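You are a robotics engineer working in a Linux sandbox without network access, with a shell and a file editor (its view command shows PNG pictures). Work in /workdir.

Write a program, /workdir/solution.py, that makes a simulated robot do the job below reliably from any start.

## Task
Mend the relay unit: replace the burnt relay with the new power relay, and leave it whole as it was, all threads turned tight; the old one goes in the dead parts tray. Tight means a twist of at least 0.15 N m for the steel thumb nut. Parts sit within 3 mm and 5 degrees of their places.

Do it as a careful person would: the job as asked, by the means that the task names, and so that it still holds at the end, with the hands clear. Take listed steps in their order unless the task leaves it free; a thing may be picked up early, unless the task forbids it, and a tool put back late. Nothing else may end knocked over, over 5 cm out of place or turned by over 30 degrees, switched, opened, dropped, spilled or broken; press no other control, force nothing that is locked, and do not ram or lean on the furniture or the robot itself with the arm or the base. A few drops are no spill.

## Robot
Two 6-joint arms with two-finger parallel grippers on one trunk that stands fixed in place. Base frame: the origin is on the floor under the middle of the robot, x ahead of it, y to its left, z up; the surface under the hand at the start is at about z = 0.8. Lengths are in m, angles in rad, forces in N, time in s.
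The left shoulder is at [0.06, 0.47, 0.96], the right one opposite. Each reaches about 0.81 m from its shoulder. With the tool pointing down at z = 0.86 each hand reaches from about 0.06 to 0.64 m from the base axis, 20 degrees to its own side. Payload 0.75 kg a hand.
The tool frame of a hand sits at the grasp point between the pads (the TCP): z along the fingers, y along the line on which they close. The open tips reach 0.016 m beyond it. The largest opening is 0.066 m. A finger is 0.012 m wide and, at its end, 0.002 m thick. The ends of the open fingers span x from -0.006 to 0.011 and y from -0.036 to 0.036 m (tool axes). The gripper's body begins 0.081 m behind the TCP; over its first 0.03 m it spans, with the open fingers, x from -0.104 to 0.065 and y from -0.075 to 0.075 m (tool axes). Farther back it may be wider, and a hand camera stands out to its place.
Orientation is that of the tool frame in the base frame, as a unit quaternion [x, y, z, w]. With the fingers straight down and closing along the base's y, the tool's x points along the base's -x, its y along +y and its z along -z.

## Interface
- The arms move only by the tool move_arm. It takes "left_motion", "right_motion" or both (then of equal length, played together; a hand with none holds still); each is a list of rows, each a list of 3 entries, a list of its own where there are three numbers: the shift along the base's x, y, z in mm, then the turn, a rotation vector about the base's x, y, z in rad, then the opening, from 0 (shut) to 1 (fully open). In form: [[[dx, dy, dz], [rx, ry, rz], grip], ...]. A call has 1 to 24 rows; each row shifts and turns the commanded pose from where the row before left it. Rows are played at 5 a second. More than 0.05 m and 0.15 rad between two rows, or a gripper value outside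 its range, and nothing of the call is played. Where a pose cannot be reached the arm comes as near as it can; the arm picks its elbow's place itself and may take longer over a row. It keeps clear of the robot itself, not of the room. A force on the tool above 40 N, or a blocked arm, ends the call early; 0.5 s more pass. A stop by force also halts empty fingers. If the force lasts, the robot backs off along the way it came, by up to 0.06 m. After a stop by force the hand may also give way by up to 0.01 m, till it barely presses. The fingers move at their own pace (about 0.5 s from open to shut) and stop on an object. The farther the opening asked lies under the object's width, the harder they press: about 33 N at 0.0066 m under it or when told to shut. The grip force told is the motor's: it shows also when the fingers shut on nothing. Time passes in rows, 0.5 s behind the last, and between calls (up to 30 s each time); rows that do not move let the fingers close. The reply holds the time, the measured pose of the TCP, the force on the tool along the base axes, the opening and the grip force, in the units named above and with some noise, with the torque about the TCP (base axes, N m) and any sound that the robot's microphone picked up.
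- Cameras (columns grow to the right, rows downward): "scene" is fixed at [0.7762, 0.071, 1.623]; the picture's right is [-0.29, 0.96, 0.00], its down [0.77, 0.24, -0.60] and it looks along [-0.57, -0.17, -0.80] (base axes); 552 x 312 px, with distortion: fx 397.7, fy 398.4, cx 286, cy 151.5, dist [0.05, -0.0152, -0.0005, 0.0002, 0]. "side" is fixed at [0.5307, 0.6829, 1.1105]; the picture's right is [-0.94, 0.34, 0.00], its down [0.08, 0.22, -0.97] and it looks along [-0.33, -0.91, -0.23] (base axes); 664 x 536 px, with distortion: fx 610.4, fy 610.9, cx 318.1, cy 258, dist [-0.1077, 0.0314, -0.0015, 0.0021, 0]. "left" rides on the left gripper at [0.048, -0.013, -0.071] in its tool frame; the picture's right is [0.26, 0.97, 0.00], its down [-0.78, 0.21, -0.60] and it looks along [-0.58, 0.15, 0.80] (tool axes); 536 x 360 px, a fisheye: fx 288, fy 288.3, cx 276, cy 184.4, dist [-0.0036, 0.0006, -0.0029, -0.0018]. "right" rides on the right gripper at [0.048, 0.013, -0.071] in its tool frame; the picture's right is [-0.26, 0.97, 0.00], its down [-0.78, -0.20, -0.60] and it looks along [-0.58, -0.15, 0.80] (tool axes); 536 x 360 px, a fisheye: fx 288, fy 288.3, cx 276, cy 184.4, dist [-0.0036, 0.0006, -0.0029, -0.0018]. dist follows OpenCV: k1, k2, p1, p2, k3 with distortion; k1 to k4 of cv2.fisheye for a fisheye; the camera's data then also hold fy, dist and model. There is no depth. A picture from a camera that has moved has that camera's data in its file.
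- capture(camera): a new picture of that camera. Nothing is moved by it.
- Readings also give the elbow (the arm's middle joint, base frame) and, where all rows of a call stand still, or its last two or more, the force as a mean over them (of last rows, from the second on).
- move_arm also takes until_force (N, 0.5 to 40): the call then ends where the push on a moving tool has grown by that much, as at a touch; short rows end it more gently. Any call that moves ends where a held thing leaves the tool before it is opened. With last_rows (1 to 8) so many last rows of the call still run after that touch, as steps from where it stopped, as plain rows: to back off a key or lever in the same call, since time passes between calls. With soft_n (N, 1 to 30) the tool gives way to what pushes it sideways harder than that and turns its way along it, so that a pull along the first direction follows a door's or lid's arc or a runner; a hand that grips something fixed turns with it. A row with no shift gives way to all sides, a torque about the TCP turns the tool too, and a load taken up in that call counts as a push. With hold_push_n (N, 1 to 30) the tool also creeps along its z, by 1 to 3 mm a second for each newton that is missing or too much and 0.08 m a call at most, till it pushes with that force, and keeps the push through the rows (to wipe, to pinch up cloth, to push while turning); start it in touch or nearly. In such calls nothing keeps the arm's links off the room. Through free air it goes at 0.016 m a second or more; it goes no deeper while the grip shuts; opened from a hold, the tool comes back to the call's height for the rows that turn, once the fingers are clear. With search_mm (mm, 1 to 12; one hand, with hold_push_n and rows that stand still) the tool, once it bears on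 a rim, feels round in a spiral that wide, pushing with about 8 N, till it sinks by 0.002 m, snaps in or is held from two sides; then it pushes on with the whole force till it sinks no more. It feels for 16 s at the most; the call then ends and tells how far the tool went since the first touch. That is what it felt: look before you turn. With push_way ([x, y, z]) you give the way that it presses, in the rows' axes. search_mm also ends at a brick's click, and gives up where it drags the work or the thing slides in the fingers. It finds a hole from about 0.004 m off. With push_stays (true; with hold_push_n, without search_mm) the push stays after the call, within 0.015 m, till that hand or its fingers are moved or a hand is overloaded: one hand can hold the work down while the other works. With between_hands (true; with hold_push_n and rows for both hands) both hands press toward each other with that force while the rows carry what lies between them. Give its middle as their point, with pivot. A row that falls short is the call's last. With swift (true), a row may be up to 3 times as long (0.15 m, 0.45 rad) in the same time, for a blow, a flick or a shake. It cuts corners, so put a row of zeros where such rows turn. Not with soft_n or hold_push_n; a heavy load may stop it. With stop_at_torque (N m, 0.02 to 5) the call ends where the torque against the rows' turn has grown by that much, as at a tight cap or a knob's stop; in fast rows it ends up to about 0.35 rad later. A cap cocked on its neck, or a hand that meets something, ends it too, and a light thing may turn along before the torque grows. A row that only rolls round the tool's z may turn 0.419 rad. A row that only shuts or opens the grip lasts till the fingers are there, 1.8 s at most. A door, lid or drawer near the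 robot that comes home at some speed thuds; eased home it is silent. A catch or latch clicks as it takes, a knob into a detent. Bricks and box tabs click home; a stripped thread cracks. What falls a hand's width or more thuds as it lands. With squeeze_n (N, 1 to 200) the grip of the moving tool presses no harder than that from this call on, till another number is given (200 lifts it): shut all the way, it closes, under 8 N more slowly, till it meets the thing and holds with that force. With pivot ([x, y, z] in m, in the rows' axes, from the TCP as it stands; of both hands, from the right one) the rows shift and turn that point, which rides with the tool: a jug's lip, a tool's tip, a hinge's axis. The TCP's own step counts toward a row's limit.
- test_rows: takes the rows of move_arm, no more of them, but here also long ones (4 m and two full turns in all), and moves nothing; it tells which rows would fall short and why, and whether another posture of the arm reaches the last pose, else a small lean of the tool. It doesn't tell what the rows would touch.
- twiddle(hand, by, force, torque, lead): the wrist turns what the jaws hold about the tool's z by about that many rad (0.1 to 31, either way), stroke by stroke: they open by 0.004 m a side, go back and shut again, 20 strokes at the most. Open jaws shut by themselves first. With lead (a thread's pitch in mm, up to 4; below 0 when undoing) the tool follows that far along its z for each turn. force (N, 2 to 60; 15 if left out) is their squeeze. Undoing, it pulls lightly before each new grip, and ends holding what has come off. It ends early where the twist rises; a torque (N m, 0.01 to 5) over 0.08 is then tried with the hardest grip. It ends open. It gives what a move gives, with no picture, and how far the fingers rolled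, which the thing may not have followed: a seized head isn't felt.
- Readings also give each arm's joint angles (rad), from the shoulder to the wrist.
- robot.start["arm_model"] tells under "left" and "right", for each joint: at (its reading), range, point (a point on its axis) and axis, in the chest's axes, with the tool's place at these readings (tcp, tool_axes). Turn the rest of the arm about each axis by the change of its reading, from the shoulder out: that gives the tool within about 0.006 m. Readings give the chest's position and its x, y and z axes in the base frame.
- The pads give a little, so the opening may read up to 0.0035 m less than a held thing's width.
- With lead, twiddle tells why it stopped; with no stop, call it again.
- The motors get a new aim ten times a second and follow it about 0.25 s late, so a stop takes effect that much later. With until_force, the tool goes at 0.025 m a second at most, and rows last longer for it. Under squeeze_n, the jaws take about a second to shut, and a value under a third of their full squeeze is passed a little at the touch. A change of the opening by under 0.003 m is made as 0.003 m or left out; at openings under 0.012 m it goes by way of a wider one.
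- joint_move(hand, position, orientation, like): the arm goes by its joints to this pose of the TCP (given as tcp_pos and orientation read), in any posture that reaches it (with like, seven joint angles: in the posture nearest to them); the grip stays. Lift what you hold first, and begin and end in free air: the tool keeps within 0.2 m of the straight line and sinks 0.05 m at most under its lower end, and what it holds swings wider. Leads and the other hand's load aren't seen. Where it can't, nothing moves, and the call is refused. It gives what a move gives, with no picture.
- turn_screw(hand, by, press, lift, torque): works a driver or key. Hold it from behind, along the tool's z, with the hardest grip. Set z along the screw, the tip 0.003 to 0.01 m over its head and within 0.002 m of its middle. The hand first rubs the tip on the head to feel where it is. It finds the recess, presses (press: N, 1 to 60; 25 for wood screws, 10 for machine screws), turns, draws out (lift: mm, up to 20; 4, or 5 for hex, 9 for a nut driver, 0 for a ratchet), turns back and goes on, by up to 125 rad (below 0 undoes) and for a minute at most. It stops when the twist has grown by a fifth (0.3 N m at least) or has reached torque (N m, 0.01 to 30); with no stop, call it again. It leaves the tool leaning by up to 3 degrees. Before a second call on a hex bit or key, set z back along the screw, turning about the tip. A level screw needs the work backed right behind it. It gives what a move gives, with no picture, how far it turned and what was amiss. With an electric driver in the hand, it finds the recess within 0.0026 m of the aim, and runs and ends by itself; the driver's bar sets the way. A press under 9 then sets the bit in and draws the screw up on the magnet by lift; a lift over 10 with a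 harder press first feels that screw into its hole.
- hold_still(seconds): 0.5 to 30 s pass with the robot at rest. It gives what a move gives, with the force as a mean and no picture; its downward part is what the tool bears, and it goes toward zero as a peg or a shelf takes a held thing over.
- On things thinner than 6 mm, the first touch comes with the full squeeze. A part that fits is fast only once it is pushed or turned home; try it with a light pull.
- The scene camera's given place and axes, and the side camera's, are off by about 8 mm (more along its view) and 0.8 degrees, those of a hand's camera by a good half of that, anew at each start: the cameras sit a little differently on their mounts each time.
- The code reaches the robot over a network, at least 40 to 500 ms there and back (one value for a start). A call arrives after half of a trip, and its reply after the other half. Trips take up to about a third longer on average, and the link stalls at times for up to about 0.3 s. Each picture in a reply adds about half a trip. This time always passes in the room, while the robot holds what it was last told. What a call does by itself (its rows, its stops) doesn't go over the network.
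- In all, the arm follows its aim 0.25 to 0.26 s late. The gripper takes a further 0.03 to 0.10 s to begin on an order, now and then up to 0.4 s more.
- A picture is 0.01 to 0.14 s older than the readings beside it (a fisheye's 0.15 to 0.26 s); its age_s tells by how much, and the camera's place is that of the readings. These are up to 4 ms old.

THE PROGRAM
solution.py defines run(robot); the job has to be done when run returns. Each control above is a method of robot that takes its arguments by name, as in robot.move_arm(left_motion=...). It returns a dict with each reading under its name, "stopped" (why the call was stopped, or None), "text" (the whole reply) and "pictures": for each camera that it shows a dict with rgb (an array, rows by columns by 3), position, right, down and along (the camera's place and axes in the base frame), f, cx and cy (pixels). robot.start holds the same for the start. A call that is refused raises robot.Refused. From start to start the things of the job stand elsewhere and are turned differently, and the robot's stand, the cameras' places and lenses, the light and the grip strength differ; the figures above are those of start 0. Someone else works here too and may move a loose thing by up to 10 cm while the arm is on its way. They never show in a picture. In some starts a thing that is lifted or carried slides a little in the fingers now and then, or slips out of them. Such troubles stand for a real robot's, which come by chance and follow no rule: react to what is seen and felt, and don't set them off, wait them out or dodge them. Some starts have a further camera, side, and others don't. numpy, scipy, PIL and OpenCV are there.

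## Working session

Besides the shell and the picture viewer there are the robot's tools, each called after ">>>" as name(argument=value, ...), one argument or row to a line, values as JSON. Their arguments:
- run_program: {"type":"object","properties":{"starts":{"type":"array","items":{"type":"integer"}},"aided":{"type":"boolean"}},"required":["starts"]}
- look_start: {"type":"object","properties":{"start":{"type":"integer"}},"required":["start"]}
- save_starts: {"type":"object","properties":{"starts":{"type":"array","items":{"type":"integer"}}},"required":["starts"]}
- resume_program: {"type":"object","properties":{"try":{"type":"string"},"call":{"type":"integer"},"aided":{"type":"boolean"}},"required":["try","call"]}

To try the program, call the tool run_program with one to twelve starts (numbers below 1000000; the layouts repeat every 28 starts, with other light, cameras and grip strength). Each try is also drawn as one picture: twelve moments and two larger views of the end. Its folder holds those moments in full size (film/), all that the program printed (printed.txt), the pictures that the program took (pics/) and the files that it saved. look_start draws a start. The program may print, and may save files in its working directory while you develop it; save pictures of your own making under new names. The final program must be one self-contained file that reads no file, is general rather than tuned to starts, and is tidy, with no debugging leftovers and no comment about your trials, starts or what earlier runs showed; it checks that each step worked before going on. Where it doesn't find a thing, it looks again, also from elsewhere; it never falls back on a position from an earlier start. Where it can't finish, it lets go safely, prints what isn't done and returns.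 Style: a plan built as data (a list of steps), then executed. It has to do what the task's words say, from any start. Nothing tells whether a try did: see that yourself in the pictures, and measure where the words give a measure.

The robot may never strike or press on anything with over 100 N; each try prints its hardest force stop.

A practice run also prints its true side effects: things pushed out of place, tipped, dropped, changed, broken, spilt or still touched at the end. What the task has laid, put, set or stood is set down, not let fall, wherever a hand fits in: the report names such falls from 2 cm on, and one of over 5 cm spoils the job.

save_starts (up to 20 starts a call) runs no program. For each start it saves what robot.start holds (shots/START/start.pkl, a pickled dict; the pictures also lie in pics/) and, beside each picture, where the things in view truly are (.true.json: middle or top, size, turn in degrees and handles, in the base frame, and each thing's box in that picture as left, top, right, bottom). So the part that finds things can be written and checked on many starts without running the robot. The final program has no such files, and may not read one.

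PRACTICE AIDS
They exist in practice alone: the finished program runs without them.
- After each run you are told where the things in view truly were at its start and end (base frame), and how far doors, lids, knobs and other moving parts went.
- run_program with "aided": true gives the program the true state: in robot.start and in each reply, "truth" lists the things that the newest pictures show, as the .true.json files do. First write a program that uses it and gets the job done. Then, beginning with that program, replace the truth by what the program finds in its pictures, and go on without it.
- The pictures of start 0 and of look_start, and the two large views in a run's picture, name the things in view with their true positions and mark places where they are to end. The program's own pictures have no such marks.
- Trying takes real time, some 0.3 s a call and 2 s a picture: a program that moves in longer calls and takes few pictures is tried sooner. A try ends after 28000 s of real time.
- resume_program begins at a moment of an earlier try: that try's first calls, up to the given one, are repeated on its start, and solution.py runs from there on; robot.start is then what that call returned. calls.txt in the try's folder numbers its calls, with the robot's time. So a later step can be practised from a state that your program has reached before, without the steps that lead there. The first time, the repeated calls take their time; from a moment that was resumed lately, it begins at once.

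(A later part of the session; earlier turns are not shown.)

```bash
cd /workdir; sed -n 330,640p src/f_job.py
```

```text
    def ring_nut(self, nut, rise, end):
        """Puts the open fingers round a nut, with the wrist wound up to this angle."""
        hand = nut.hand
        hand.grip = 0.56
        self.approach(hand, self.unit, lambda: self.stud(nut, 0.085) @ self.nut_grip(nut), (0.045, 0.028))
        grip = self.stud(nut, 0.085) @ self.nut_grip(nut)
        hand.go(shift(z=0.024) @ grip, 0.002)
        hand.find_axis(end)
        hand.go(turned(hand.tool, swing_to(hand.tool[:3, 2], grip[:3, 2])), 0.002)
        hand.settle(self.aim_at_nut(nut, 0.022), 0.001)
        if not hand.creep(self.aim_at_nut(nut, rise) - hand.tool[:3, 3], 0.007, 7):
            raise Trouble("something is in the way of the fingers at the nut")

    def stroke(self, nut, rise, angle, pace=0.4, **options):
        """Takes the nut, turns it and lets go; tells whether a rising twist ended the turn."""
        hand = nut.hand
        hand.settle(self.aim_at_nut(nut, rise), 0.001)
        hand.pinch(nut)
        reply = hand.play(hand.rolls(angle, -angle * LEAD, pace), **options)
        hand.set_grip(0.037)
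        return bool(reply["stopped"])

    def unscrew(self, nut):
        """Undoes a nut, stroke by stroke, until a light pull lifts it off its stud."""
        hand = nut.hand
        self.ring_nut(nut, 0, WOUND)
        for count in range(16):
            rise = min(count * 2 * WOUND * LEAD, 0.006)
            hand.wind(WOUND)
            self.stroke(nut, rise, -2 * WOUND)
            if count >= 6:
                hand.wind(0)
                hand.settle(self.aim_at_nut(nut, rise), 0.0007)
                nut.pose = self.stud(nut, 0.091)
                hand.grasp(nut)
                if hand.creep(UP * 0.013, 0.002, 8):
                    return self.mark(nut, False)
                hand.load = None
                hand.set_grip(0.037)
        raise Trouble("the nut does not come off")

    def take_nut_off(self, index):
        nut = self.nuts[index]
        hand = self.use(nut.hand)
        if nut.fitted:
            self.unscrew(nut)
        elif not hand.load:
            nut.pose[2, 3] = BENCH
            self.pick(hand, nut, self.nut_grip(nut))
        hand.put_down(nut.spot)

    def put_nut_on(self, index):
        nut = self.nuts[index]
        hand = self.use(nut.hand)
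        if not hand.load:
            nut.pose = pose(spin(hand.bearing(nut.pose[:3, 3])), [*nut.pose[:2, 3], BENCH])
            self.pick(hand, nut, self.nut_grip(nut))
        self.approach(hand, self.unit, lambda: self.stud(nut, 0.098) @ inv(hand.hold), (0.028,))
        self.line_up(hand, lambda: self.stud(nut, 0.102))
        self.seat(hand, self.stud(nut, 0.091), 0.01, 0.0035, 5)
        hand.release(0.02)
        self.mark(nut, True)

    def holds_twist(self, nut):
        """Whether slow, short strokes twice meet the twist of a tight nut."""
        hand, met = nut.hand, 0
        for count in range(6):
            hand.wind(-0.4)
            hand.wind(-0.3)
            met += self.stroke(nut, 0, 0.5, 0.05, stop_at_torque=TIGHT)
            if met == 2 or met == 0 and count == 2:
                break
        return met == 2

    def tighten_nut(self, index):
        nut = self.nuts[index]
        hand, rise = self.use(nut.hand), 0.006
        self.ring_nut(nut, rise, -WOUND)
        for _ in range(16):
            hand.wind(-WOUND)
            stopped = self.stroke(nut, rise, 2 * WOUND, stop_at_torque=0.13)
            rise = max(rise - (hand.joints()[5] + WOUND) * LEAD, 0)
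            if stopped and self.holds_twist(nut):
                break
            if stopped:
                self.ring_nut(nut, rise, -WOUND)
        else:
            raise Trouble("the nut does not get tight")
        for _ in range(2):
            hand.wind(-0.3)
            self.stroke(nut, 0, 0.45, 0.05)
        hand.slide(UP * 0.03)
        if self.stands_proud(hand, nut, lambda: self.stud(nut, 0.085)) > 0.002:
            raise Trouble("the nut is not down on the cover")

    # ---- the cover

    def cover_grip(self):
        """The tool's pose in the cover's frame: on the handle, leaned to reach high over the unit."""
        high = self.unit.pose @ shift(z=0.092)
        T = high @ pose(ALONG, UP * 0.1035)
        return inv(high) @ self.right.leaned(T, apply(T, [0.009, 0, 0.016]), T[:3, 1])

    def park_cover(self):
        self.right.put_down(pose(spin(-np.pi / 2), self.spare - UP * 0.024))

    def take_cover_off(self):
        hand = self.use(self.right)
        if self.cover.fitted:
            hand.grip = 0.5
            self.approach(hand, self.unit, lambda: self.unit.pose @ self.cover_grip())
            hand.close_in(self.unit.pose @ self.cover_grip())
            self.cover.pose = self.unit.pose
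            hand.grasp(self.cover)
            if not hand.creep(UP * 0.087, 0.008, 14):
                hand.creep(-UP * 0.09, 0.005, 5)
                hand.release()
                raise Trouble("the cover sticks")
            self.mark(self.cover, False)
        elif not hand.load:
            self.cover.pose[2, 3] = BENCH - 0.024
            self.pick(hand, self.cover, self.cover_grip())
        self.park_cover()

    def put_cover_on(self):
        """The held cover hides the unit, so the unit is measured first."""
        hand = self.use(self.right)
        if hand.load:
            self.park_cover()
        hand.grip = 0.7
        self.approach(hand, self.unit, lambda: self.unit.pose @ self.cover_grip(), (0.065, 0.045))
        self.cover.pose[2, 3] = BENCH - 0.024
        self.pick(hand, self.cover, self.cover_grip())
        hand.travel(self.unit.pose @ shift(z=0.088) @ inv(hand.hold), 0.002)
        hand.look()
        hand.go(self.unit.pose @ shift(z=0.083) @ inv(hand.hold), 0.0007)
        for height in (0.06, 0.04, 0.021):
            if not hand.creep(apply(self.unit.pose, UP * height) - hand.carried[:3, 3], 0.007, 6):
                raise Trouble("the cover catches on something")
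            hand.look()
        hand.go(self.unit.pose @ shift(z=0.02) @ inv(hand.hold), 0.0006)
        self.seat(hand, self.unit.pose, 0.018, 0.0035, 6)
        hand.release()
        self.mark(self.cover, True)

    # ---- the swap

    def socket_pose(self, index=None):
        """The pose of a relay that sits in this socket, or else in the burnt one's."""
        x, y = SOCKETS[self.socket if index is None else index]
        return self.unit.pose @ shift(x * MM, y * MM, 0.032)

    def find_burnt(self):
        """The burnt relay is the one whose top is dark."""
        hand = self.use(self.right)
        hand.grip = 1.0
        for x, y in ((0.03, -0.028), (0.04, -0.045), (0.015, -0.015)):
            shot = self.approach(hand, self.unit, lambda: self.unit.pose @ pose(ALONG, [x, y, 0]), (0.165,))
            shades = [shade(shot, self.socket_pose(index), -7, 7) for index in range(3)]
            if not np.isnan(shades).any() and np.diff(np.sort(shades))[0] > 0.5:
                self.socket = int(np.argmin(shades))
                return self.mark(self.burnt, True)
        raise Trouble("no relay looks burnt")

    def pull_burnt(self):
        """Rocks the relay out under a light pull; a straight pull would lift the unit."""
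        hand, grip = self.use(self.right), pose(ALONG, UP * 0.043)
        if not hand.load:
            hand.grip = 0.62
            self.approach(hand, self.unit, lambda: self.socket_pose() @ grip)
            self.burnt.pose = self.socket_pose()
            hand.close_in(hand.leaned(self.burnt.pose @ grip))
            hand.grasp(self.burnt)
        foot, still = UP * -0.035, np.zeros(6)
        for angle in np.repeat([0.05, 0.08, 0.1, 0.1, 0.1, 0.12, 0.12, 0.12], 2) * ([1, -1] * 8):
            for _ in range(4):
                if hand.read("force")[2] > -9:
                    hand.play([np.r_[UP * 0.0016, 0, 0, 0], still])
            if hand.carried[2, 3] > self.burnt.pose[2, 3] + 0.011:
                hand.creep(UP * 0.03, 0.01, 14)
                return self.mark(self.burnt, False)
            turn = self.unit.pose[:3, 0] * angle
            rock = np.r_[foot - rot(turn) @ foot, turn] / 2
            hand.play([rock, rock, still, still, -rock, -rock, still])
        hand.release()
        raise Trouble("the burnt relay does not come out")

    def hand_over(self):
        """The hands meet in a V; the left takes the relay by the faces that the right leaves free."""
        give = spin(1.4) @ rot([0, -0.96, 0]) @ -UP
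        take = give * [1, -1, 1]
        across = unit(np.cross(give, take))
        self.left.grip = 0.9
        self.right.travel(pose(np.c_[across, np.cross(give, across), give], [0.27, -0.014, 1.07]), 0.003)
        self.burnt.pose = self.right.carried
        tip = apply(self.burnt.pose, UP * 0.025) + take * 0.004
        grip = pose(np.c_[np.cross(take, across), -across, take], tip) @ inv(PAD)
        self.left.travel(grip @ shift(z=-0.07), 0.003)
        self.left.go(grip, 0.002, 0.012)
        self.left.grasp(self.burnt)
        self.right.release(0.06)

    def bin_burnt(self):
        hand = self.left
        if not hand.load:
            if not self.right.load:
                raise Trouble("the burnt relay is lost")
            hand.rest()
            self.hand_over()
        self.use(hand)
        self.approach(hand, self.tray, lambda: hand.view(self.tray.pose[:3, 3], 0.05, BENCH), (0.18,))
        centre = self.tray.pose[:3, 3]
        middle = squared(hand.view(centre, 0, BENCH) @ hand.hold @ RELAY_MIDDLE, UP)
        hand.put_down(pose(middle[:3, :3], centre + UP * 0.017) @ inv(RELAY_MIDDLE))

    def plug_relay(self):
        hand = self.use(self.right)
        if not self.relay.fitted:
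            if not hand.load:
                self.stand_relay()
                grip = hand.within_roll(self.relay.pose @ pose(ALONG, UP * 0.047))
                self.pick(hand, self.relay, inv(self.relay.pose) @ grip)
            self.approach(hand, self.unit, lambda: self.socket_pose() @ inv(hand.hold), (0.074, 0.04))
            self.line_up(hand, lambda: self.socket_pose() @ shift(z=0.013))
            self.seat(hand, self.socket_pose(), 0.012, 0.002, 26)
            hand.slide(UP * 0.008)
            hand.release(0.04)
            self.mark(self.relay, True)
        if self.stands_proud(hand, self.relay, self.socket_pose) > 0.002:
            raise Trouble("the new relay is not home")

    # ---- the end

    def stand_clear(self):
        for hand in self.hands:
            hand.rest()

    def let_go(self):
        """Sets down whatever is held, on free bench, and takes the hands away."""
        for hand in self.hands:
            try:
                if hand.load:
                    spot = self.spare if hand.load is self.cover else self.bench.claim(
                        [(0, 0.04)], hand.shoulder, hand.tool[:3, 3])
                    lowest = apply(hand.carried, hand.load.shape.points)[:, 2].min()
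                    hand.put_down(pose(hand.carried[:3, :3], spot + UP * (hand.carried[2, 3] - lowest)))
                hand.rest()
            except (Trouble, self.link.robot.Refused) as trouble:
                print(f"The {hand.hand} hand could not clear away: {trouble}")


PLAN = [
    ("find the unit and calibrate the hands", Job.calibrate),
    ("map the bench", Job.map_bench),
    ("stand the new relay up", Job.stand_relay),
    ("take off the left nut", Job.take_nut_off, 0),
    ("take off the right nut", Job.take_nut_off, 1),
    ("take off the cover", Job.take_cover_off),
    ("find the burnt relay", Job.find_burnt),
    ("pull out the burnt relay", Job.pull_burnt),
    ("lay the burnt relay in the tray", Job.bin_burnt),
    ("plug in the new relay", Job.plug_relay),
    ("put the cover on", Job.put_cover_on),
    ("put the right nut on", Job.put_nut_on, 1),
    ("tighten the right nut", Job.tighten_nut, 1),
    ("put the left nut on", Job.put_nut_on, 0),
    ("tighten the left nut", Job.tighten_nut, 0),
    ("take the hands away", Job.stand_clear),
]
TRIES = 4


def attempt(job, title, step, *arguments):
    for _ in range(TRIES):
        try:
            step(job, *arguments)
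            return True
        except (Trouble, job.link.robot.Refused) as trouble:
            print(f"Could not {title}: {trouble}.")
    return False


def run(robot):
    job = Job(robot)
    for index, entry in enumerate(PLAN):
        if not attempt(job, *entry):
            job.let_go()
            print("Not done:", "; ".join(entry[0] for entry in PLAN[index:]))
            return
    print("The relay unit is mended.")
```

```bash
cd /workdir; cat src/b_vision.py
```

```text
# ---------------------------------------------------------------- pictures

def camera_pose(data):
    axes = np.array([data["right"], data["down"], data["along"]]).T
    return pose(rot(rotvec(axes)), data["position"])


class Picture:
    """A picture with its lens; `pose` is the camera's place in the base frame."""

    def __init__(self, data):
        self.rgb = data["rgb"]
        self.size = np.array(self.rgb.shape[1::-1])
        self.focal = np.array([data["f"], data.get("fy", data["f"])])
        self.centre = np.array([data["cx"], data["cy"]])
        self.dist = np.array(data.get("dist", np.zeros(5)), float)
        self.fisheye = data.get("model") == "fisheye"
        self.smooth = cv2.GaussianBlur(self.rgb.astype(np.float32), (0, 0), 0.6)
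        self.pose = camera_pose(data)
        self.hidden = np.zeros(self.rgb.shape[:2], bool)
        self.grey = np.zeros(3)

    def project(self, points):
        """Pixels of points given in the camera's frame."""
        k, xy, z = self.dist, points[..., :2], points[..., 2:]
        if self.fisheye:
            r = norm(xy, axis=-1, keepdims=True) + 1e-12
            t = np.minimum(np.arctan2(r, z), 1.45)
            s = t * t
            flat = xy / r * t * (1 + s * (k[0] + s * (k[1] + s * (k[2] + s * k[3]))))
        else:
            flat = np.clip(xy / np.maximum(z, 1e-3), -1.2, 1.2)
            s = (flat * flat).sum(-1, keepdims=True)
            skew = 2 * (flat @ k[[3, 2]])[..., None]
            flat = flat * (1 + s * (k[0] + s * (k[1] + s * k[4])) + skew) + s * k[[3, 2]]
        return flat * self.focal + self.centre

    def pixels(self, points):
        """Pixels of points given in the base frame."""
        return self.project(apply(inv(self.pose), points))

    def rays(self, pixels):
        """Directions of pixels, in the camera's frame."""
        flat = ((np.reshape(pixels, (-1, 2)) - self.centre) / self.focal)[:, None]
        lens = cv2.fisheye if self.fisheye else cv2
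        flat = lens.undistortPoints(flat, np.eye(3), self.dist)[:, 0]
        return unit(np.c_[flat, np.ones(len(flat))])

    def on_level(self, pixels, z):
        """Where these pixels meet the level plane at height z."""
        rays, eye = self.rays(pixels) @ self.pose[:3, :3].T, self.pose[:3, 3]
        return eye + rays * (z - eye[2]) / np.minimum(rays[:, 2:], -0.02)

    def inside(self, pixels, margin=4):
        ok = ((pixels > margin) & (pixels < self.size - 1 - margin)).all(-1)
        return ok & ~self.pick(self.hidden, pixels)

    def pick(self, image, pixels):
        index = np.clip(np.rint(pixels).astype(int), 0, self.size - 1)
        return image[index[..., 1], index[..., 0]]

    def colours(self, pixels):
        where = [pixels[..., 1], pixels[..., 0]]
        return np.stack([map_coordinates(self.smooth[..., c], where, order=1, mode="nearest")
                         for c in range(3)], -1)

    def edges(self, pixels, normals, reach):
        """Offset and strength of the likeliest edge along each normal."""
        offsets = np.arange(-reach - 1, reach + 1.01, 0.5)
        lines = pixels[:, None] + normals[:, None] * offsets[:, None]
        across = (normals[:, ::-1] * [-1, 1])[:, None]
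        profile = sum(self.colours(lines + across * a) for a in (-1, 0, 1)) / 3
        slope = norm(profile[:, 2:] - profile[:, :-2], axis=2)
        before, here, after, offsets = slope[:, :-2], slope[:, 1:-1], slope[:, 2:], offsets[2:-2]
        merit = np.sqrt(here) * np.exp(-0.5 * (offsets / (0.8 * reach)) ** 2)
        merit *= (here >= before) & (here >= after)
        best = np.arange(len(pixels)), merit.argmax(1)
        bend = np.minimum(before[best] - 2 * here[best] + after[best], -1e-6)
        fine = np.clip(0.25 * (before[best] - after[best]) / bend, -0.5, 0.5)
        return offsets[best[1]] + fine, here[best] * (merit[best] > 0)

    def silhouette(self, points):
        """Mask of the convex body with these outline points (camera frame)."""
        mask = np.zeros(self.rgb.shape[:2], np.uint8)
        hull = cv2.convexHull(np.rint(self.project(points)).astype(np.int32))
        return cv2.fillConvexPoly(mask, hull, 1)

    def hide(self, points, margin):
        """Masks the convex body with these outline points (base frame)."""
        self.hidden |= grown(self.silhouette(apply(inv(self.pose), points)), margin)

    def balance(self, grey):
        """Takes the colour cast out, given the colours of something grey."""
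        self.grey = np.log(np.median(grey, 0) + 3)

    def hues(self, blur):
        """Per pixel: red against blue, green against both, and brightness; all as logarithms."""
        r, g, b = (np.log(cv2.GaussianBlur(self.smooth, (0, 0), blur) + 3) - self.grey).transpose(2, 0, 1)
        return r - b, g - (r + b) / 2, g

    def green(self):
        warm, green, _ = self.hues(1.0)
        return (green > 0.06) & (np.abs(warm) < 0.25) & ~self.hidden

    def orange(self):
        warm, green, _ = self.hues(0.4)
        return (warm > 0.42) & (warm / 2 - green > 0.16) & ~self.hidden


def grown(mask, radius):
    disc = cv2.getStructuringElement(cv2.MORPH_ELLIPSE, (2 * radius + 1,) * 2)
    return cv2.dilate(mask.astype(np.uint8), disc) > 0


# ---------------------------------------------------------------- shapes

class Shape:
    """Edge points and convex solids of a thing, in its own frame; drawn in mm."""

    def __init__(self, step=3.0):
        self.step = step
        self.points, self.ways, self.solids = np.zeros((0, 3)), np.zeros((0, 3)), []

    def add(self, points, ways):
        self.points = np.vstack([self.points, points * MM])
        self.ways = np.vstack([self.ways, unit(ways)])
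        return self

    def line(self, a, b):
        a, way = np.array(a, float), np.subtract(b, a)
        trim = min(1 / norm(way), 0.25)
        shares = np.linspace(trim, 1 - trim, max(2, int(norm(way) / self.step)))[:, None]
        return self.add(a + shares * way, way + 0 * shares)

    def loop(self, corners):
        for i, corner in enumerate(corners):
            self.line(corners[i - 1], corner)
        return self

    def rect(self, x0, x1, y0, y1, z):
        return self.loop([(x0, y0, z), (x1, y0, z), (x1, y1, z), (x0, y1, z)])

    def ring(self, x, y, z, radius):
        count = max(12, int(2 * np.pi * radius / min(self.step, 2)))
        a = np.linspace(0, 2 * np.pi, count, endpoint=False)
        spokes = np.c_[np.cos(a), np.sin(a), 0 * a]
        return self.add([x, y, z] + radius * spokes, np.cross(UP, spokes))

    def block(self, x0, x1, y0, y1, z0, z1):
        limits = np.array([x1, y1, z1, -x0, -y0, -z0]) * MM
        self.solids.append((np.vstack([np.eye(3), -np.eye(3)]), limits))
        return self

    def drum(self, x, y, z0, z1, radius):
        a = np.linspace(0, 2 * np.pi, 16, endpoint=False)
        spokes = np.c_[np.cos(a), np.sin(a), 0 * a]
        limits = np.r_[spokes[:, :2] @ [x, y] + radius, z1, -z0] * MM
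        self.solids.append((np.vstack([spokes, UP, -UP]), limits))
        return self

    def box(self, x0, x1, y0, y1, z0, z1):
        for x in (x0, x1):
            for y in (y0, y1):
                self.line((x, y, z0), (x, y, z1))
        self.rect(x0, x1, y0, y1, z0).rect(x0, x1, y0, y1, z1)
        return self.block(x0, x1, y0, y1, z0, z1)

    def seen_from(self, eye):
        seen = np.ones(len(self.points), bool)
        for normals, limits in self.solids:
            room = limits - 0.4 * MM - self.points @ normals.T
            pace = (eye - self.points) @ normals.T
            share = room / np.where(np.abs(pace) < 1e-12, 1e-12, pace)
            enter, leave = np.where(pace < 0, share, 0), np.where(pace >= 0, share, 1)
            seen &= np.maximum(enter.max(1), 0) >= np.minimum(leave.min(1), 1)
        return seen


def outline(picture, shape, T):
    """Visible edge points of a shape at pose T (camera frame): index, pixel, normal."""
    points = apply(T, shape.points)
    pixels = picture.project(points)
    along = picture.project(points + shape.ways @ T[:3, :3].T * 1e-4) - pixels
    seen = np.flatnonzero(shape.seen_from(inv(T)[:3, 3]) & picture.inside(pixels))
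    return seen, pixels[seen], unit(along[seen, ::-1] * [1, -1])


class Fit:
    """A shape's pose fitted to the edges in one or more pictures.

    `views` pairs each picture with its camera's pose in the frame of `guess`;
    `spread` tells how far the guess may be off: shifts, then turns, in the shape's axes.
    """

    def __init__(self, shape, views, guess, spread, reaches=(8, 5, 3, 2, 2)):
        self.pose, self.score, self.count = guess, 0.0, 0
        middle = shift(*shape.points.mean(0))
        prior = 0.25 / np.square(spread)
        for reach in reaches:
            marks = []
            for picture, camera in views:
                seen, pixels, normals = outline(picture, shape, inv(camera) @ self.pose)
                offsets, strength = picture.edges(pixels, normals, reach)
                marks.append((picture, inv(camera), shape.points[seen], normals,
                              pixels + normals * offsets[:, None], np.clip(strength / 8 - 0.4, 0, 1)))
            trust = np.concatenate([mark[5] for mark in marks])
            if len(trust) < 8:
                return
            for turn in range(4):
                misses, J = map(np.concatenate, zip(*[self.misses(middle, *m[:5]) for m in marks]))
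                weights = trust / (1 + (misses / max(0.45 * reach * 0.7 ** turn, 0.5)) ** 2) ** 2
                off = gap(np.eye(4), inv(guess @ middle) @ self.pose @ middle)
                self.information = J.T @ (J * weights[:, None]) + np.diag(prior)
                step = -np.linalg.solve(self.information, J.T @ (weights * misses) + prior * off)
                self.pose = self.pose @ middle @ moved(np.eye(4), step) @ inv(middle)
        self.good = (np.abs(misses) < 1) & (trust > 0.3)
        self.score, self.count = self.good.mean(), self.good.sum()

    def misses(self, middle, picture, to_camera, points, normals, marks):
        T = to_camera @ self.pose
        seen = apply(T, points)
        pixels = picture.project(seen)
        slopes = np.stack([((picture.project(seen + axis * 1e-5) - pixels) * normals).sum(1) / 1e-5
                           for axis in T[:3, :3].T], 1)
        J = np.c_[slopes, np.cross(points - middle[:3, 3], slopes)]
        return ((pixels - marks) * normals).sum(1), J


def best_fit(shape, views, guesses, spread, reaches=(8, 5, 3, 2, 2)):
    return max((Fit(shape, views, guess, spread, reaches) for guess in guesses), key=lambda fit: fit.score)


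def finger_edges(width):
    """The sharp edges of both fingers that the hand's camera sees, in the tool frame."""
    shape = Shape(2.0)
    for side in (-1, 1):
        y, flip = side * width / MM / 2, np.array([1, side, 1])
        near, far = np.array([9.13, y, 16.1]), np.array([-1.37, y, 15.9])
        shape.line(near, far)
        shape.line(near, near + 27 * flip * [0.174, 0.513, -1])
        shape.line(far, far + 37 * flip * [-0.353, 0.096, -1])
    return shape


def finger_mask(picture, mount, width, margin):
    """The pixels that the fingers cover."""
    sections = np.array([[(9.3, 0, 16.2), (9.3, 2, 16.2), (-1.5, 2, 16), (-1.5, 0, 16)],
                         [(16.5, 3.9, -25), (16.5, 22, -25), (-16, 22, -25), (-16, 3.9, -25)],
                         [(25, 10, -66), (25, 45, -66), (-31, 45, -66), (-31, 7.8, -66)]])
    shares, mask = np.linspace(0, 1, 6)[:, None, None, None], 0
    for side in (-1, 1):
        finger = (sections * MM + [0, width / 2, 0]) * [1, side, 1]
        for corners in (finger[:2].reshape(-1, 3), finger[1:].reshape(-1, 3)):
            hull = (corners[:, None] * shares + corners * (1 - shares)).reshape(-1, 3)
            mask = mask | picture.silhouette(apply(inv(mount), hull))
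    return grown(mask, margin)


def find_mount(shots, mount):
    """Where the camera sits on its hand, from the fingers in its pictures."""
    shapes = [finger_edges(shot.width) for shot in shots]
    for span, step, blur in ((18, 2.0, 3.0), (3, 0.75, 1.2)):
        ticks = np.arange(-span, span + 0.01, step) * MM
        tries = np.stack(np.meshgrid(ticks, ticks, ticks), -1).reshape(-1, 3)
        merit = 0
        for shot, shape in zip(shots, shapes):
            grey = np.log(cv2.GaussianBlur(shot.smooth.mean(2), (0, 0), blur) + 15)
            slopes = np.dstack([cv2.Sobel(grey, cv2.CV_32F, 1, 0), cv2.Sobel(grey, cv2.CV_32F, 0, 1)])
            seen, _, normals = outline(shot, shape, inv(mount))
            points = apply(inv(mount), shape.points[seen[::2]]) - (tries @ mount[:3, :3])[:, None]
            across = (shot.pick(slopes, shot.project(points)) * normals[::2]).sum(-1)
            merit = merit + np.minimum(np.abs(across) * blur, 1.5).sum(1)
        mount = shift(*tries[merit.argmax()]) @ mount
    views = [(shot, mount) for shot in shots]
    fit = Fit(shapes[0], views, np.eye(4), [0.003] * 3 + [0.003] * 3, (4, 3, 2, 2))
    return inv(fit.pose) @ mount, fit.score


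STUDS = [(-70, 12), (70, 12)]
COMPASS = [(0, 0, 0), (1, 0, 0), (-1, 0, 0), (0, 1, 0), (0, -1, 0)]


def cover_shape(nuts):
    """The cover on its base, with a nut on each of these studs."""
    shape = Shape().box(-90, 90, -60, 60, 24, 85).rect(-22, 22, -50, -38, 85.2)
    shape.rect(-23, 23, -6.2, 6.2, 104.8).rect(-23.5, 23.5, -6.2, 6.2, 85.1)
    shape.block(-23, 23, -6, 6, 85, 104.6).block(-90, 90, -60, 60, 0, 25)
    for x, y in STUDS:
        if (x, y) in nuts:
            shape.ring(x, y, 99.9, 11.6).ring(x, y, 99.9, 3.3).drum(x, y, 85, 100, 11.6)
        else:
            shape.ring(x, y, 85.1, 4)
    return shape


def nut_shape():
    shape = Shape(1.5).ring(0, 0, 15, 11.6).ring(0, 0, 15, 3.4).ring(0, 0, 4.7, 11.8)
    return shape.drum(0, 0, 5, 15, 11.6)


def tray_shape():
    shape = Shape().rect(-65, 65, -50, 50, 24).rect(-61.3, 61.3, -46, 46, 24).rect(-61.3, 61.3, -46, 46, 4.8)
    for side in (-1, 1):
        shape.block(*sorted((side * 61.3, side * 65)), -50, 50, 0, 24)
        shape.block(-65, 65, *sorted((side * 46, side * 50)), 0, 24)
    return shape


def blobs(mask, least):
    """The pixels of each patch of a mask, largest first."""
    count, labels, stats, _ = cv2.connectedComponentsWithStats(mask.astype(np.uint8))
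    order = [i for i in np.argsort(-stats[:, 4]) if i and stats[i, 4] >= least]
    return [np.argwhere(labels == i)[:, ::-1].astype(float) for i in order]


def spot_flat(picture, shape, level, near, span, turns):
    """Poses around a rough one at which the shape's edges at this level suit the picture."""
    step = 0.002 if np.ptp(shape.points[:, 0]) > 0.05 else 0.001
    flat = np.flatnonzero((np.abs(shape.points[:, 2] - level) < MM) & (np.abs(shape.ways[:, 2]) < 0.1))
    flat = flat[::len(flat) // 80 + 1]
    rim, reach = int(norm(shape.points[flat, :2], axis=1).max() / step) + 2, int(span / step)
    ticks = np.arange(-reach - rim, reach + rim + 1) * step
    ground = np.stack(np.meshgrid(ticks, ticks, level, indexing="ij"), -1)[:, :, 0] + near[:3, 3]
    pixels = picture.pixels(ground)
    grey = cv2.GaussianBlur(np.log(picture.colours(pixels).mean(2) + 15), (0, 0), 1.0)
    slopes = np.dstack(np.gradient(grey)) * picture.inside(pixels, 8)[..., None]
    slopes /= norm(slopes, axis=2, keepdims=True) + 0.04
    found, side = [], 2 * reach + 1
    for turn in turns:
        R, merit = spin(heading(near) + turn), 0
        for point, way in zip(shape.points[flat] @ R.T, shape.ways[flat] @ R.T):
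            i, j = np.rint(point[:2] / step).astype(int) + rim
            window = slopes[i:i + side, j:j + side]
            merit = merit + np.abs(window @ [way[1], -way[0]]) - np.abs(window @ way[:2])
        for _ in range(3):
            i, j = np.unravel_index(merit.argmax(), merit.shape)
            found.append((merit[i, j], pose(R, ground[i + rim, j + rim] - UP * level)))
            merit[max(i - 5, 0):i + 6, max(j - 5, 0):j + 6] = -np.inf
    return [T for _, T in sorted(found, key=lambda item: -item[0])[:6]]


def spot_cover(picture, shape, lift=0.0):
    """The cover's pose from the green in a picture, wherever it is; None if it does not show."""
    green = cv2.morphologyEx(picture.green().astype(np.uint8), cv2.MORPH_OPEN, np.ones((3, 3)))
    hull, guesses = Shape(10).box(-90, 90, -60, 60, 24, 85).points, []
    merit = np.where(picture.hidden, 0, green * 2.0 - 1)
    for blob in blobs(green, 150)[:2]:
        x, y, _ = np.median(picture.on_level(blob, BENCH + lift + 0.07), 0)
        for turn in np.radians(np.arange(0, 180, 10)):
            def overlap(place):
                T = inv(picture.pose) @ pose(spin(turn), place)
                return (merit * picture.silhouette(apply(T, hull))).sum()
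            place = np.array([x, y, BENCH + lift])
            for stride in (0.024, 0.012, 0.006, 0.003):
                place = max((place + stride * np.array(way) for way in COMPASS), key=overlap)
            guesses.append((overlap(place), turn, place))
    guesses = [pose(spin(turn + flip), place) for flip in (0, np.pi)
               for _, turn, place in sorted(guesses, key=lambda guess: -guess[0])[:3]]
    spread = [0.01, 0.01, 0.003, 0.01, 0.01, 0.1]
    return best_fit(shape, [(picture, picture.pose)], guesses, spread, (5, 3, 2, 2)) if guesses else None


def align_cover(picture, T):
    """Shifts a rough pose of the cover (camera frame) onto the green in the picture."""
    green = np.where(picture.hidden, 0, picture.green() * 2 - 1).astype(np.float32)[::2, ::2]
    hull, best = Shape(10).box(-90, 90, -60, 60, 24, 85).points, (-np.inf,)
    for scale in (0.92, 0.96, 1, 1.04, 1.08):
        for turn in (-0.14, -0.07, 0, 0.07, 0.14):
            guess = pose(T[:3, :3] @ spin(turn), T[:3, 3] * scale)
            mask = np.zeros(np.add(green.shape, 80), np.uint8)
            corners = np.rint(picture.project(apply(guess, hull)) / 2 + 40).astype(np.int32)
            cv2.fillConvexPoly(mask, cv2.convexHull(corners), 1)
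            match = cv2.matchTemplate(mask.astype(np.float32), green, cv2.TM_CCORR)
            _, merit, _, place = cv2.minMaxLoc(match)
            if merit > best[0]:
                best = merit, guess, 80 - 2 * np.array(place)
    _, guess, pixels = best
    middle = apply(guess, [0, 0, 0.085])
    ray = picture.rays(picture.project(middle) + pixels)[0]
    return pose(rot(np.cross(unit(middle), ray))) @ guess



SOCKETS = [(-48, -28), (0, -28), (48, -28)]


def add_relay(shape, x=0, y=0, z=0, label=True):
    """A relay whose pins end at this place."""
    shape.rect(x - 13.7, x + 13.7, y - 11.8, y + 11.8, z + 45)
    for dx in (-13.8, 13.8):
        for dy in (-11.8, 11.8):
            shape.line((x + dx, y + dy, z + 10), (x + dx, y + dy, z + 44))
    if label:
        shape.rect(x - 11, x + 11, y - 9, y + 9, z + 45.1)
    return shape.block(x - 13.8, x + 13.8, y - 11.8, y + 11.8, z + 9, z + 45)


def relay_shape(label=True):
    shape = add_relay(Shape(1.5), label=label).rect(-14, 14, -12, 12, 9.2).rect(-13.9, 13.9, -11.9, 11.9, 14.2)
    for x in (-7, 7):
        for y in (-8.5, -3.5, 3.5, 8.5):
            shape.line((x, y, 0), (x, y, 9))
    return shape


def open_shape(contents):
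    """The unit without its cover; each socket is empty or holds a good or a burnt relay."""
    shape = Shape().rect(-85.1, 85.1, -55.1, 55.1, 29.2).block(-90, 90, -60, 60, 0, 24)
    shape.rect(-41, 13, 23, 45, 70.6).block(-41, 13, 23, 45, 29, 70.6).block(-30, 2, 15, 53, 35, 63)
    for x in (26, 45):
        shape.ring(x, 34, 57.1, 5.4).drum(x, 34, 29, 57, 7.5)
    for x, y in STUDS:
        shape.drum(x, y, 29, 97, 4)
    for (x, y), content in zip(SOCKETS, contents):
        shape.box(x - 15, x + 15, y - 15, y + 15, 29.2, 41)
        if content != "empty":
            add_relay(shape, x, y, 32, content == "good")
        else:
            for dx in (-7, 7):
                for dy in (-6, 6):
                    shape.rect(x + dx - 1, x + dx + 1, y + dy - 3, y + dy + 3, 41.1)
    return shape
```

```bash
cd /workdir; cat runs/031_start0/log.txt | cut -c1-220; echo ------; cat runs/031_start10/log.txt | cut -c1-220
```

```text
STEP 0 find the unit and calibrate the hands #0 t0
  cal right [-0.07  0.18  0.03 -0.98 -0.52 -3.86] [382.0 -81.3 800.0] -116.0 T[378 -79 849 y-116.0 t0] #21 t40
  cal left [-0.01  0.11  0.1  -0.29  1.41  1.41] [373.9 -78.0 800.0] -115.9 T[378 -79 849 y-116.0 t0] #40 t79
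STEP 1 map the bench #42 t87
   see p019 dead parts tray OK 1.00/360 d [15.6 4.3 1.5 3.6 -2.7 285.3] at [427.7 143.0 801.5] -99.7 T[424 144 812 y-100.0 t0]
  relay p022 [437.4 -358.5 815.1] axis [0.98 0.17 0.08] head -77 merit 1.01 T[435 -355 817 y99.0 t90] #76 t147
STEP 2 stand the new relay up #76 t147
  relay p025 [437.2 -358.5 815.3] axis [0.99 0.15 0.08] head -79 merit 1.01 T[435 -355 817 y99.0 t90] #85 t165
  side grip z [-0.07  0.37 -0.93] y [-0.18  0.91  0.37] room 16 roll -0.3
   creep r [-3.2 15.0 -37.3] True went [-3.6 15.0 -37.8] F [ 0.7 -1.1  2.6] #95 t183
  grasp right new relay w 0.0273 f 33.1 hold [32.1 0.2 16.5] moved [-0.6 0.5 -0.6] #96 t184
   creep r [0.0 0.0 30.0] True went [0.9 0.5 31.5] F [ 8.7  0.7 -1.3] #100 t190
   look p026 new relay dhold [0.2 1.4 -1.8 -45.5 79.5 25.6] hold [32.3 1.4 14.7] fit 0.81/164 T[522 -632 836 y179.0 t95]
   creep r [-0.0 -0.0 -16.2] True went [0.2 -0.1 -16.9] F [ 2.4 -0.6  2.1] #108 t204
   creep r [-0.0 -0.0 -20.0] False went [1.1 -1.1 -6.0] F [ 6.1 -1.7  5.4] #112 t209
  release right new relay [522.2 -659.7 813.3] z [23.5 996.8 -76.6] #114 t212
PRINT #153 t281 Could not stand the new relay up: the new relay is not to be seen.
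PRINT #183 t330 Could not stand the new relay up: the right hand does not reach there.
PRINT #224 t401 Could not stand the new relay up: the new relay is not to be seen.
PRINT #251 t447 Could not stand the new relay up: the right hand does not reach there.
PRINT #252 t451 Not done: stand the new relay up
------
STEP 0 find the unit and calibrate the hands #0 t0
  cal right [ 0.02 -0.08 -0.09  0.55 -1.52 -0.05] [439.1 -26.7 800.0] -69.3 T[435 -28 849 y-70.0 t0] #21 t38
  cal left [ 0.11  0.2   0.09 -4.17 -0.81  3.28] [446.9 -17.3 800.0] -68.8 T[435 -28 849 y-70.0 t0] #40 t76
STEP 1 map the bench #42 t83
   see p019 dead parts tray OK 0.96/336 d [-51.4 2.3 1.1 1.4 -0.0 -419.4] at [417.7 195.7 801.1] -93.4 T[416 193 812 y-94.0 t0]
  relay p022 [401.6 -222.9 815.1] axis [ 0.02 -1.   -0.  ] head 1 merit 0.94 T[396 -226 814 y178.0 t90] #76 t140
STEP 2 stand the new relay up #76 t140
  relay p025 [401.6 -222.6 814.8] axis [ 0.   -1.    0.03] head -180 merit 0.94 T[396 -226 814 y178.0 t90] #85 t157
  side grip z [ 0.01  0.   -1.  ] y [-1.   -0.   -0.01] room 13 roll -0.9
   creep r [0.6 0.2 -39.4] True went [0.5 0.2 -39.6] F [ 0.9 -0.5  2.2] #94 t174
  grasp right new relay w 0.0229 f 32.0 hold [-25.2 -0.3 15.3] moved [-0.1 -0.1 -0.2] #95 t176
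   creep r [0.0 0.0 30.0] True went [0.5 0.6 29.6] F [-0.3  0.7 -4.8] #98 t180
   look p026 new relay dhold [0.0 0.0 0.0 0.0 0.0 0.0] hold [-25.2 -0.0 15.3] fit 0.65/112 T[503 -513 835 y99.0 t91]
   creep r [-0.0 -0.0 -13.9] True went [-0.2 -0.2 -14.1] F [ 1.1 -1.5  3. ] #108 t198
   creep r [-0.0 -0.0 -20.0] False went [0.1 0.2 -6.4] F [0.6 0.  7. ] #112 t202
  release right new relay [509.0 -534.5 815.3] z [12.3 999.9 3.2] #114 t206
PRINT #159 t286 Could not stand the new relay up: the new relay is not to be seen.
PRINT #212 t380 Could not stand the new relay up: the new relay is not to be seen.
PRINT #259 t461 Could not stand the new relay up: the new relay is not to be seen.
PRINT #297 t526 Could not stand the new relay up: the new relay is not to be seen.
PRINT #297 t526 Not done: stand the new relay up
```

```bash
cd /workdir; cat dev/lib.py; cat grid.py; ls runs/031_start0 runs/031_start0/film | head -80
```

```text
import glob,os,pickle,sys
_cwd=os.getcwd(); os.chdir('/tmp')
for f in sorted(glob.glob('/workdir/src/[a-y]_*.py'))+['/workdir/dev/dbg.py']: exec(compile(open(f).read(),f,'exec'))
os.chdir(_cwd)
def pic(path):
    s=Picture.__new__(Picture); s.__dict__.update(pickle.load(open('/workdir/runs/'+path+'.pkl','rb'))['d'])
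    s.smooth=cv2.GaussianBlur(s.rgb.astype(np.float32),(0,0),0.6); s.__dict__.setdefault('grey',np.zeros(3))
    if s.hidden.ndim==1: s.hidden=np.unpackbits(s.hidden)[:s.rgb[...,0].size].reshape(s.rgb.shape[:2])>0
    return s
def sheet(ims,n,f='/workdir/v/a.png'):
    ims=list(ims); H=max(i.shape[0] for i in ims); W=max(i.shape[1] for i in ims)
    ims=[np.pad(i,((0,H-i.shape[0]),(0,W-i.shape[1]),(0,0))) for i in ims]
    while len(ims)%n: ims.append(np.zeros_like(ims[0]))
    cv2.imwrite(f,np.ascontiguousarray(np.vstack([np.hstack(ims[i:i+n]) for i in range(0,len(ims),n)])[...,::-1]))
def ortho(s,T,z,x0,x1,y0,y1,sc=5,gam=0.7,grid=10):
    X,Y=np.meshgrid(np.arange(x0,x1,1/sc),np.arange(y1,y0,-1/sc))
    uv=s.pixels(apply(T,np.stack([X,Y,X*0+z],-1)*MM)).astype(np.float32)
    im=cv2.remap((255*(s.rgb/255.)**gam).astype(np.uint8),uv[...,0],uv[...,1],cv2.INTER_CUBIC)
    if grid:
        for x in range(int(np.ceil(x0/grid))*grid,int(x1),grid):
            for y in range(int(np.ceil(y0/grid))*grid,int(y1),grid): cv2.circle(im,(int((x-x0)*sc),int((y1-y)*sc)),2 if x==0 or y==0 else 1,(255,0,255),-1)
    return im
class Fixed(Shape):
    cnt=None
    def add(self,p,w):
        self.n=getattr(self,'n',[])+[len(p)]; return Shape.add(self,p,w)
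    def line(self,a,b):
        if self.cnt is None: return Shape.line(self,a,b)
        a,way=np.array(a,float),np.subtract(b,a); trim=min(1/norm(way),0.25); sh=np.linspace(trim,1-trim,self.cnt[len(getattr(self,'n',[]))])[:,None]
        return self.add(a+sh*way,way+0*sh)
    def ring(self,x,y,z,r):
        if self.cnt is None: return Shape.ring(self,x,y,z,r)
        a=np.linspace(0,2*np.pi,self.cnt[len(getattr(self,'n',[]))],endpoint=False); sp=np.c_[np.cos(a),np.sin(a),0*a]
        return self.add([x,y,z]+r*sp,np.cross(UP,sp))
def bundle(make,par,obs,step=2,reaches=(6,5,4,3,2,2,2),free=None,prior=2.,spread=[0.001]*3+[0.004]*3):
    """obs: [pic, T(thing in base)]"""
    def mk(p,cnt):
        m=Fixed(step); m.cnt=cnt; make(m,p); return m
    cnt=mk(par,None).n; names=free or list(par); par=dict(par); par0=dict(par); G0=[o[1].copy() for o in obs]
    for reach in reaches:
        m=mk(par,cnt); dP=[(mk({**par,k:par[k]+0.01},cnt).points-m.points)/0.01 for k in names]
        H=np.eye(len(names))*0.1/prior**2; b=H@np.array([par[k]-par0[k] for k in names]); sc=[]
        for o,g in zip(obs,G0):
            s=o[0]; f=Fit(m,[(s,s.pose)],g if reach>3 else o[1],spread,(reach,reach)); o[1]=f.pose; T=inv(s.pose)@f.pose; sc.append(f.score)
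            i,px,n=outline(s,m,T); off,st=s.edges(px,n,reach); r,J=f.misses(np.eye(4),s,inv(s.pose),m.points[i],n,px+n*off[:,None])
            w=np.clip(st/8-0.4,0,1)/(1+(r/max(0.35*reach,0.6))**2)**2
            K=np.stack([(d[i]*J[:,:3]).sum(1) for d in dP],1); W=np.diag(0.25/np.square(spread))
            A=J.T@(J*w[:,None])+W; Bm=J.T@(K*w[:,None]); e=gap(np.eye(4),inv(g)@f.pose)
            H+=K.T@(K*w[:,None])-Bm.T@np.linalg.solve(A,Bm); b+=K.T@(w*r)-Bm.T@np.linalg.solve(A,J.T@(w*r)+W@e)
        x=-np.linalg.solve(H,b)
        for k,v in zip(names,x): par[k]+=v
    sd=0.4*np.sqrt(np.diag(inv(H)))
    print(np.round(sc,2),' '.join('%s=%.2f(%.2f)'%(k,par[k],s_) for k,s_ in zip(names,sd)))
    return par,mk(par,cnt)
import sys,numpy as np,cv2
from PIL import Image
out=sys.argv[1]; n=int(sys.argv[2]); sc=float(sys.argv[3]); fs=sys.argv[4:]
ims=[]
for f in fs:
    im=np.array(Image.open(f).convert('RGB'))
    im=cv2.resize(im,None,fx=sc,fy=sc,interpolation=cv2.INTER_CUBIC)
    cv2.putText(im,f.split('/')[-1][:-4],(3,15),0,0.55,(255,255,0),1); ims.append(im)
H=max(i.shape[0] for i in ims); W=max(i.shape[1] for i in ims)
ims=[np.pad(i,((0,H-i.shape[0]),(0,W-i.shape[1]),(0,0))) for i in ims]
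while len(ims)%n: ims.append(np.zeros_like(ims[0]))
Image.fromarray(np.vstack([np.hstack(ims[i:i+n]) for i in range(0,len(ims),n)])).save(out)
runs/031_start0:
c00.pkl
c01.pkl
c02.pkl
calls.txt
film
film.png
log.txt
p013.pkl
p014.pkl
p015.pkl
p016.pkl
p017.pkl
p018.pkl
p019.pkl
p020.pkl
p021.pkl
p022.pkl
p023.pkl
p024.pkl
p025.pkl
p026.pkl
p027.pkl
p028.pkl
p029.pkl
p030.pkl
p031.pkl
p032.pkl
p033.pkl
p034.pkl
p035.pkl
p036.pkl
p037.pkl
p038.pkl
p039.pkl
p040.pkl
p041.pkl
p042.pkl
p043.pkl
p044.pkl
p045.pkl
p046.pkl
p047.pkl
p048.pkl
p049.pkl
p050.pkl
p051.pkl
p052.pkl
p053.pkl
p054.pkl
p055.pkl
p056.pkl
p057.pkl
p058.pkl
p059.pkl
p060.pkl
p061.pkl
p062.pkl
p063.pkl
p064.pkl
p065.pkl
p066.pkl
pics
printed.txt
solution.py

runs/031_start0/film:
00_0s.png
01_19s.png
02_47s.png
03_75s.png
04_100s.png
05_130s.png
06_157s.png
07_196s.png
08_236s.png
09_308s.png
10_378s.png
11_452s.png
```

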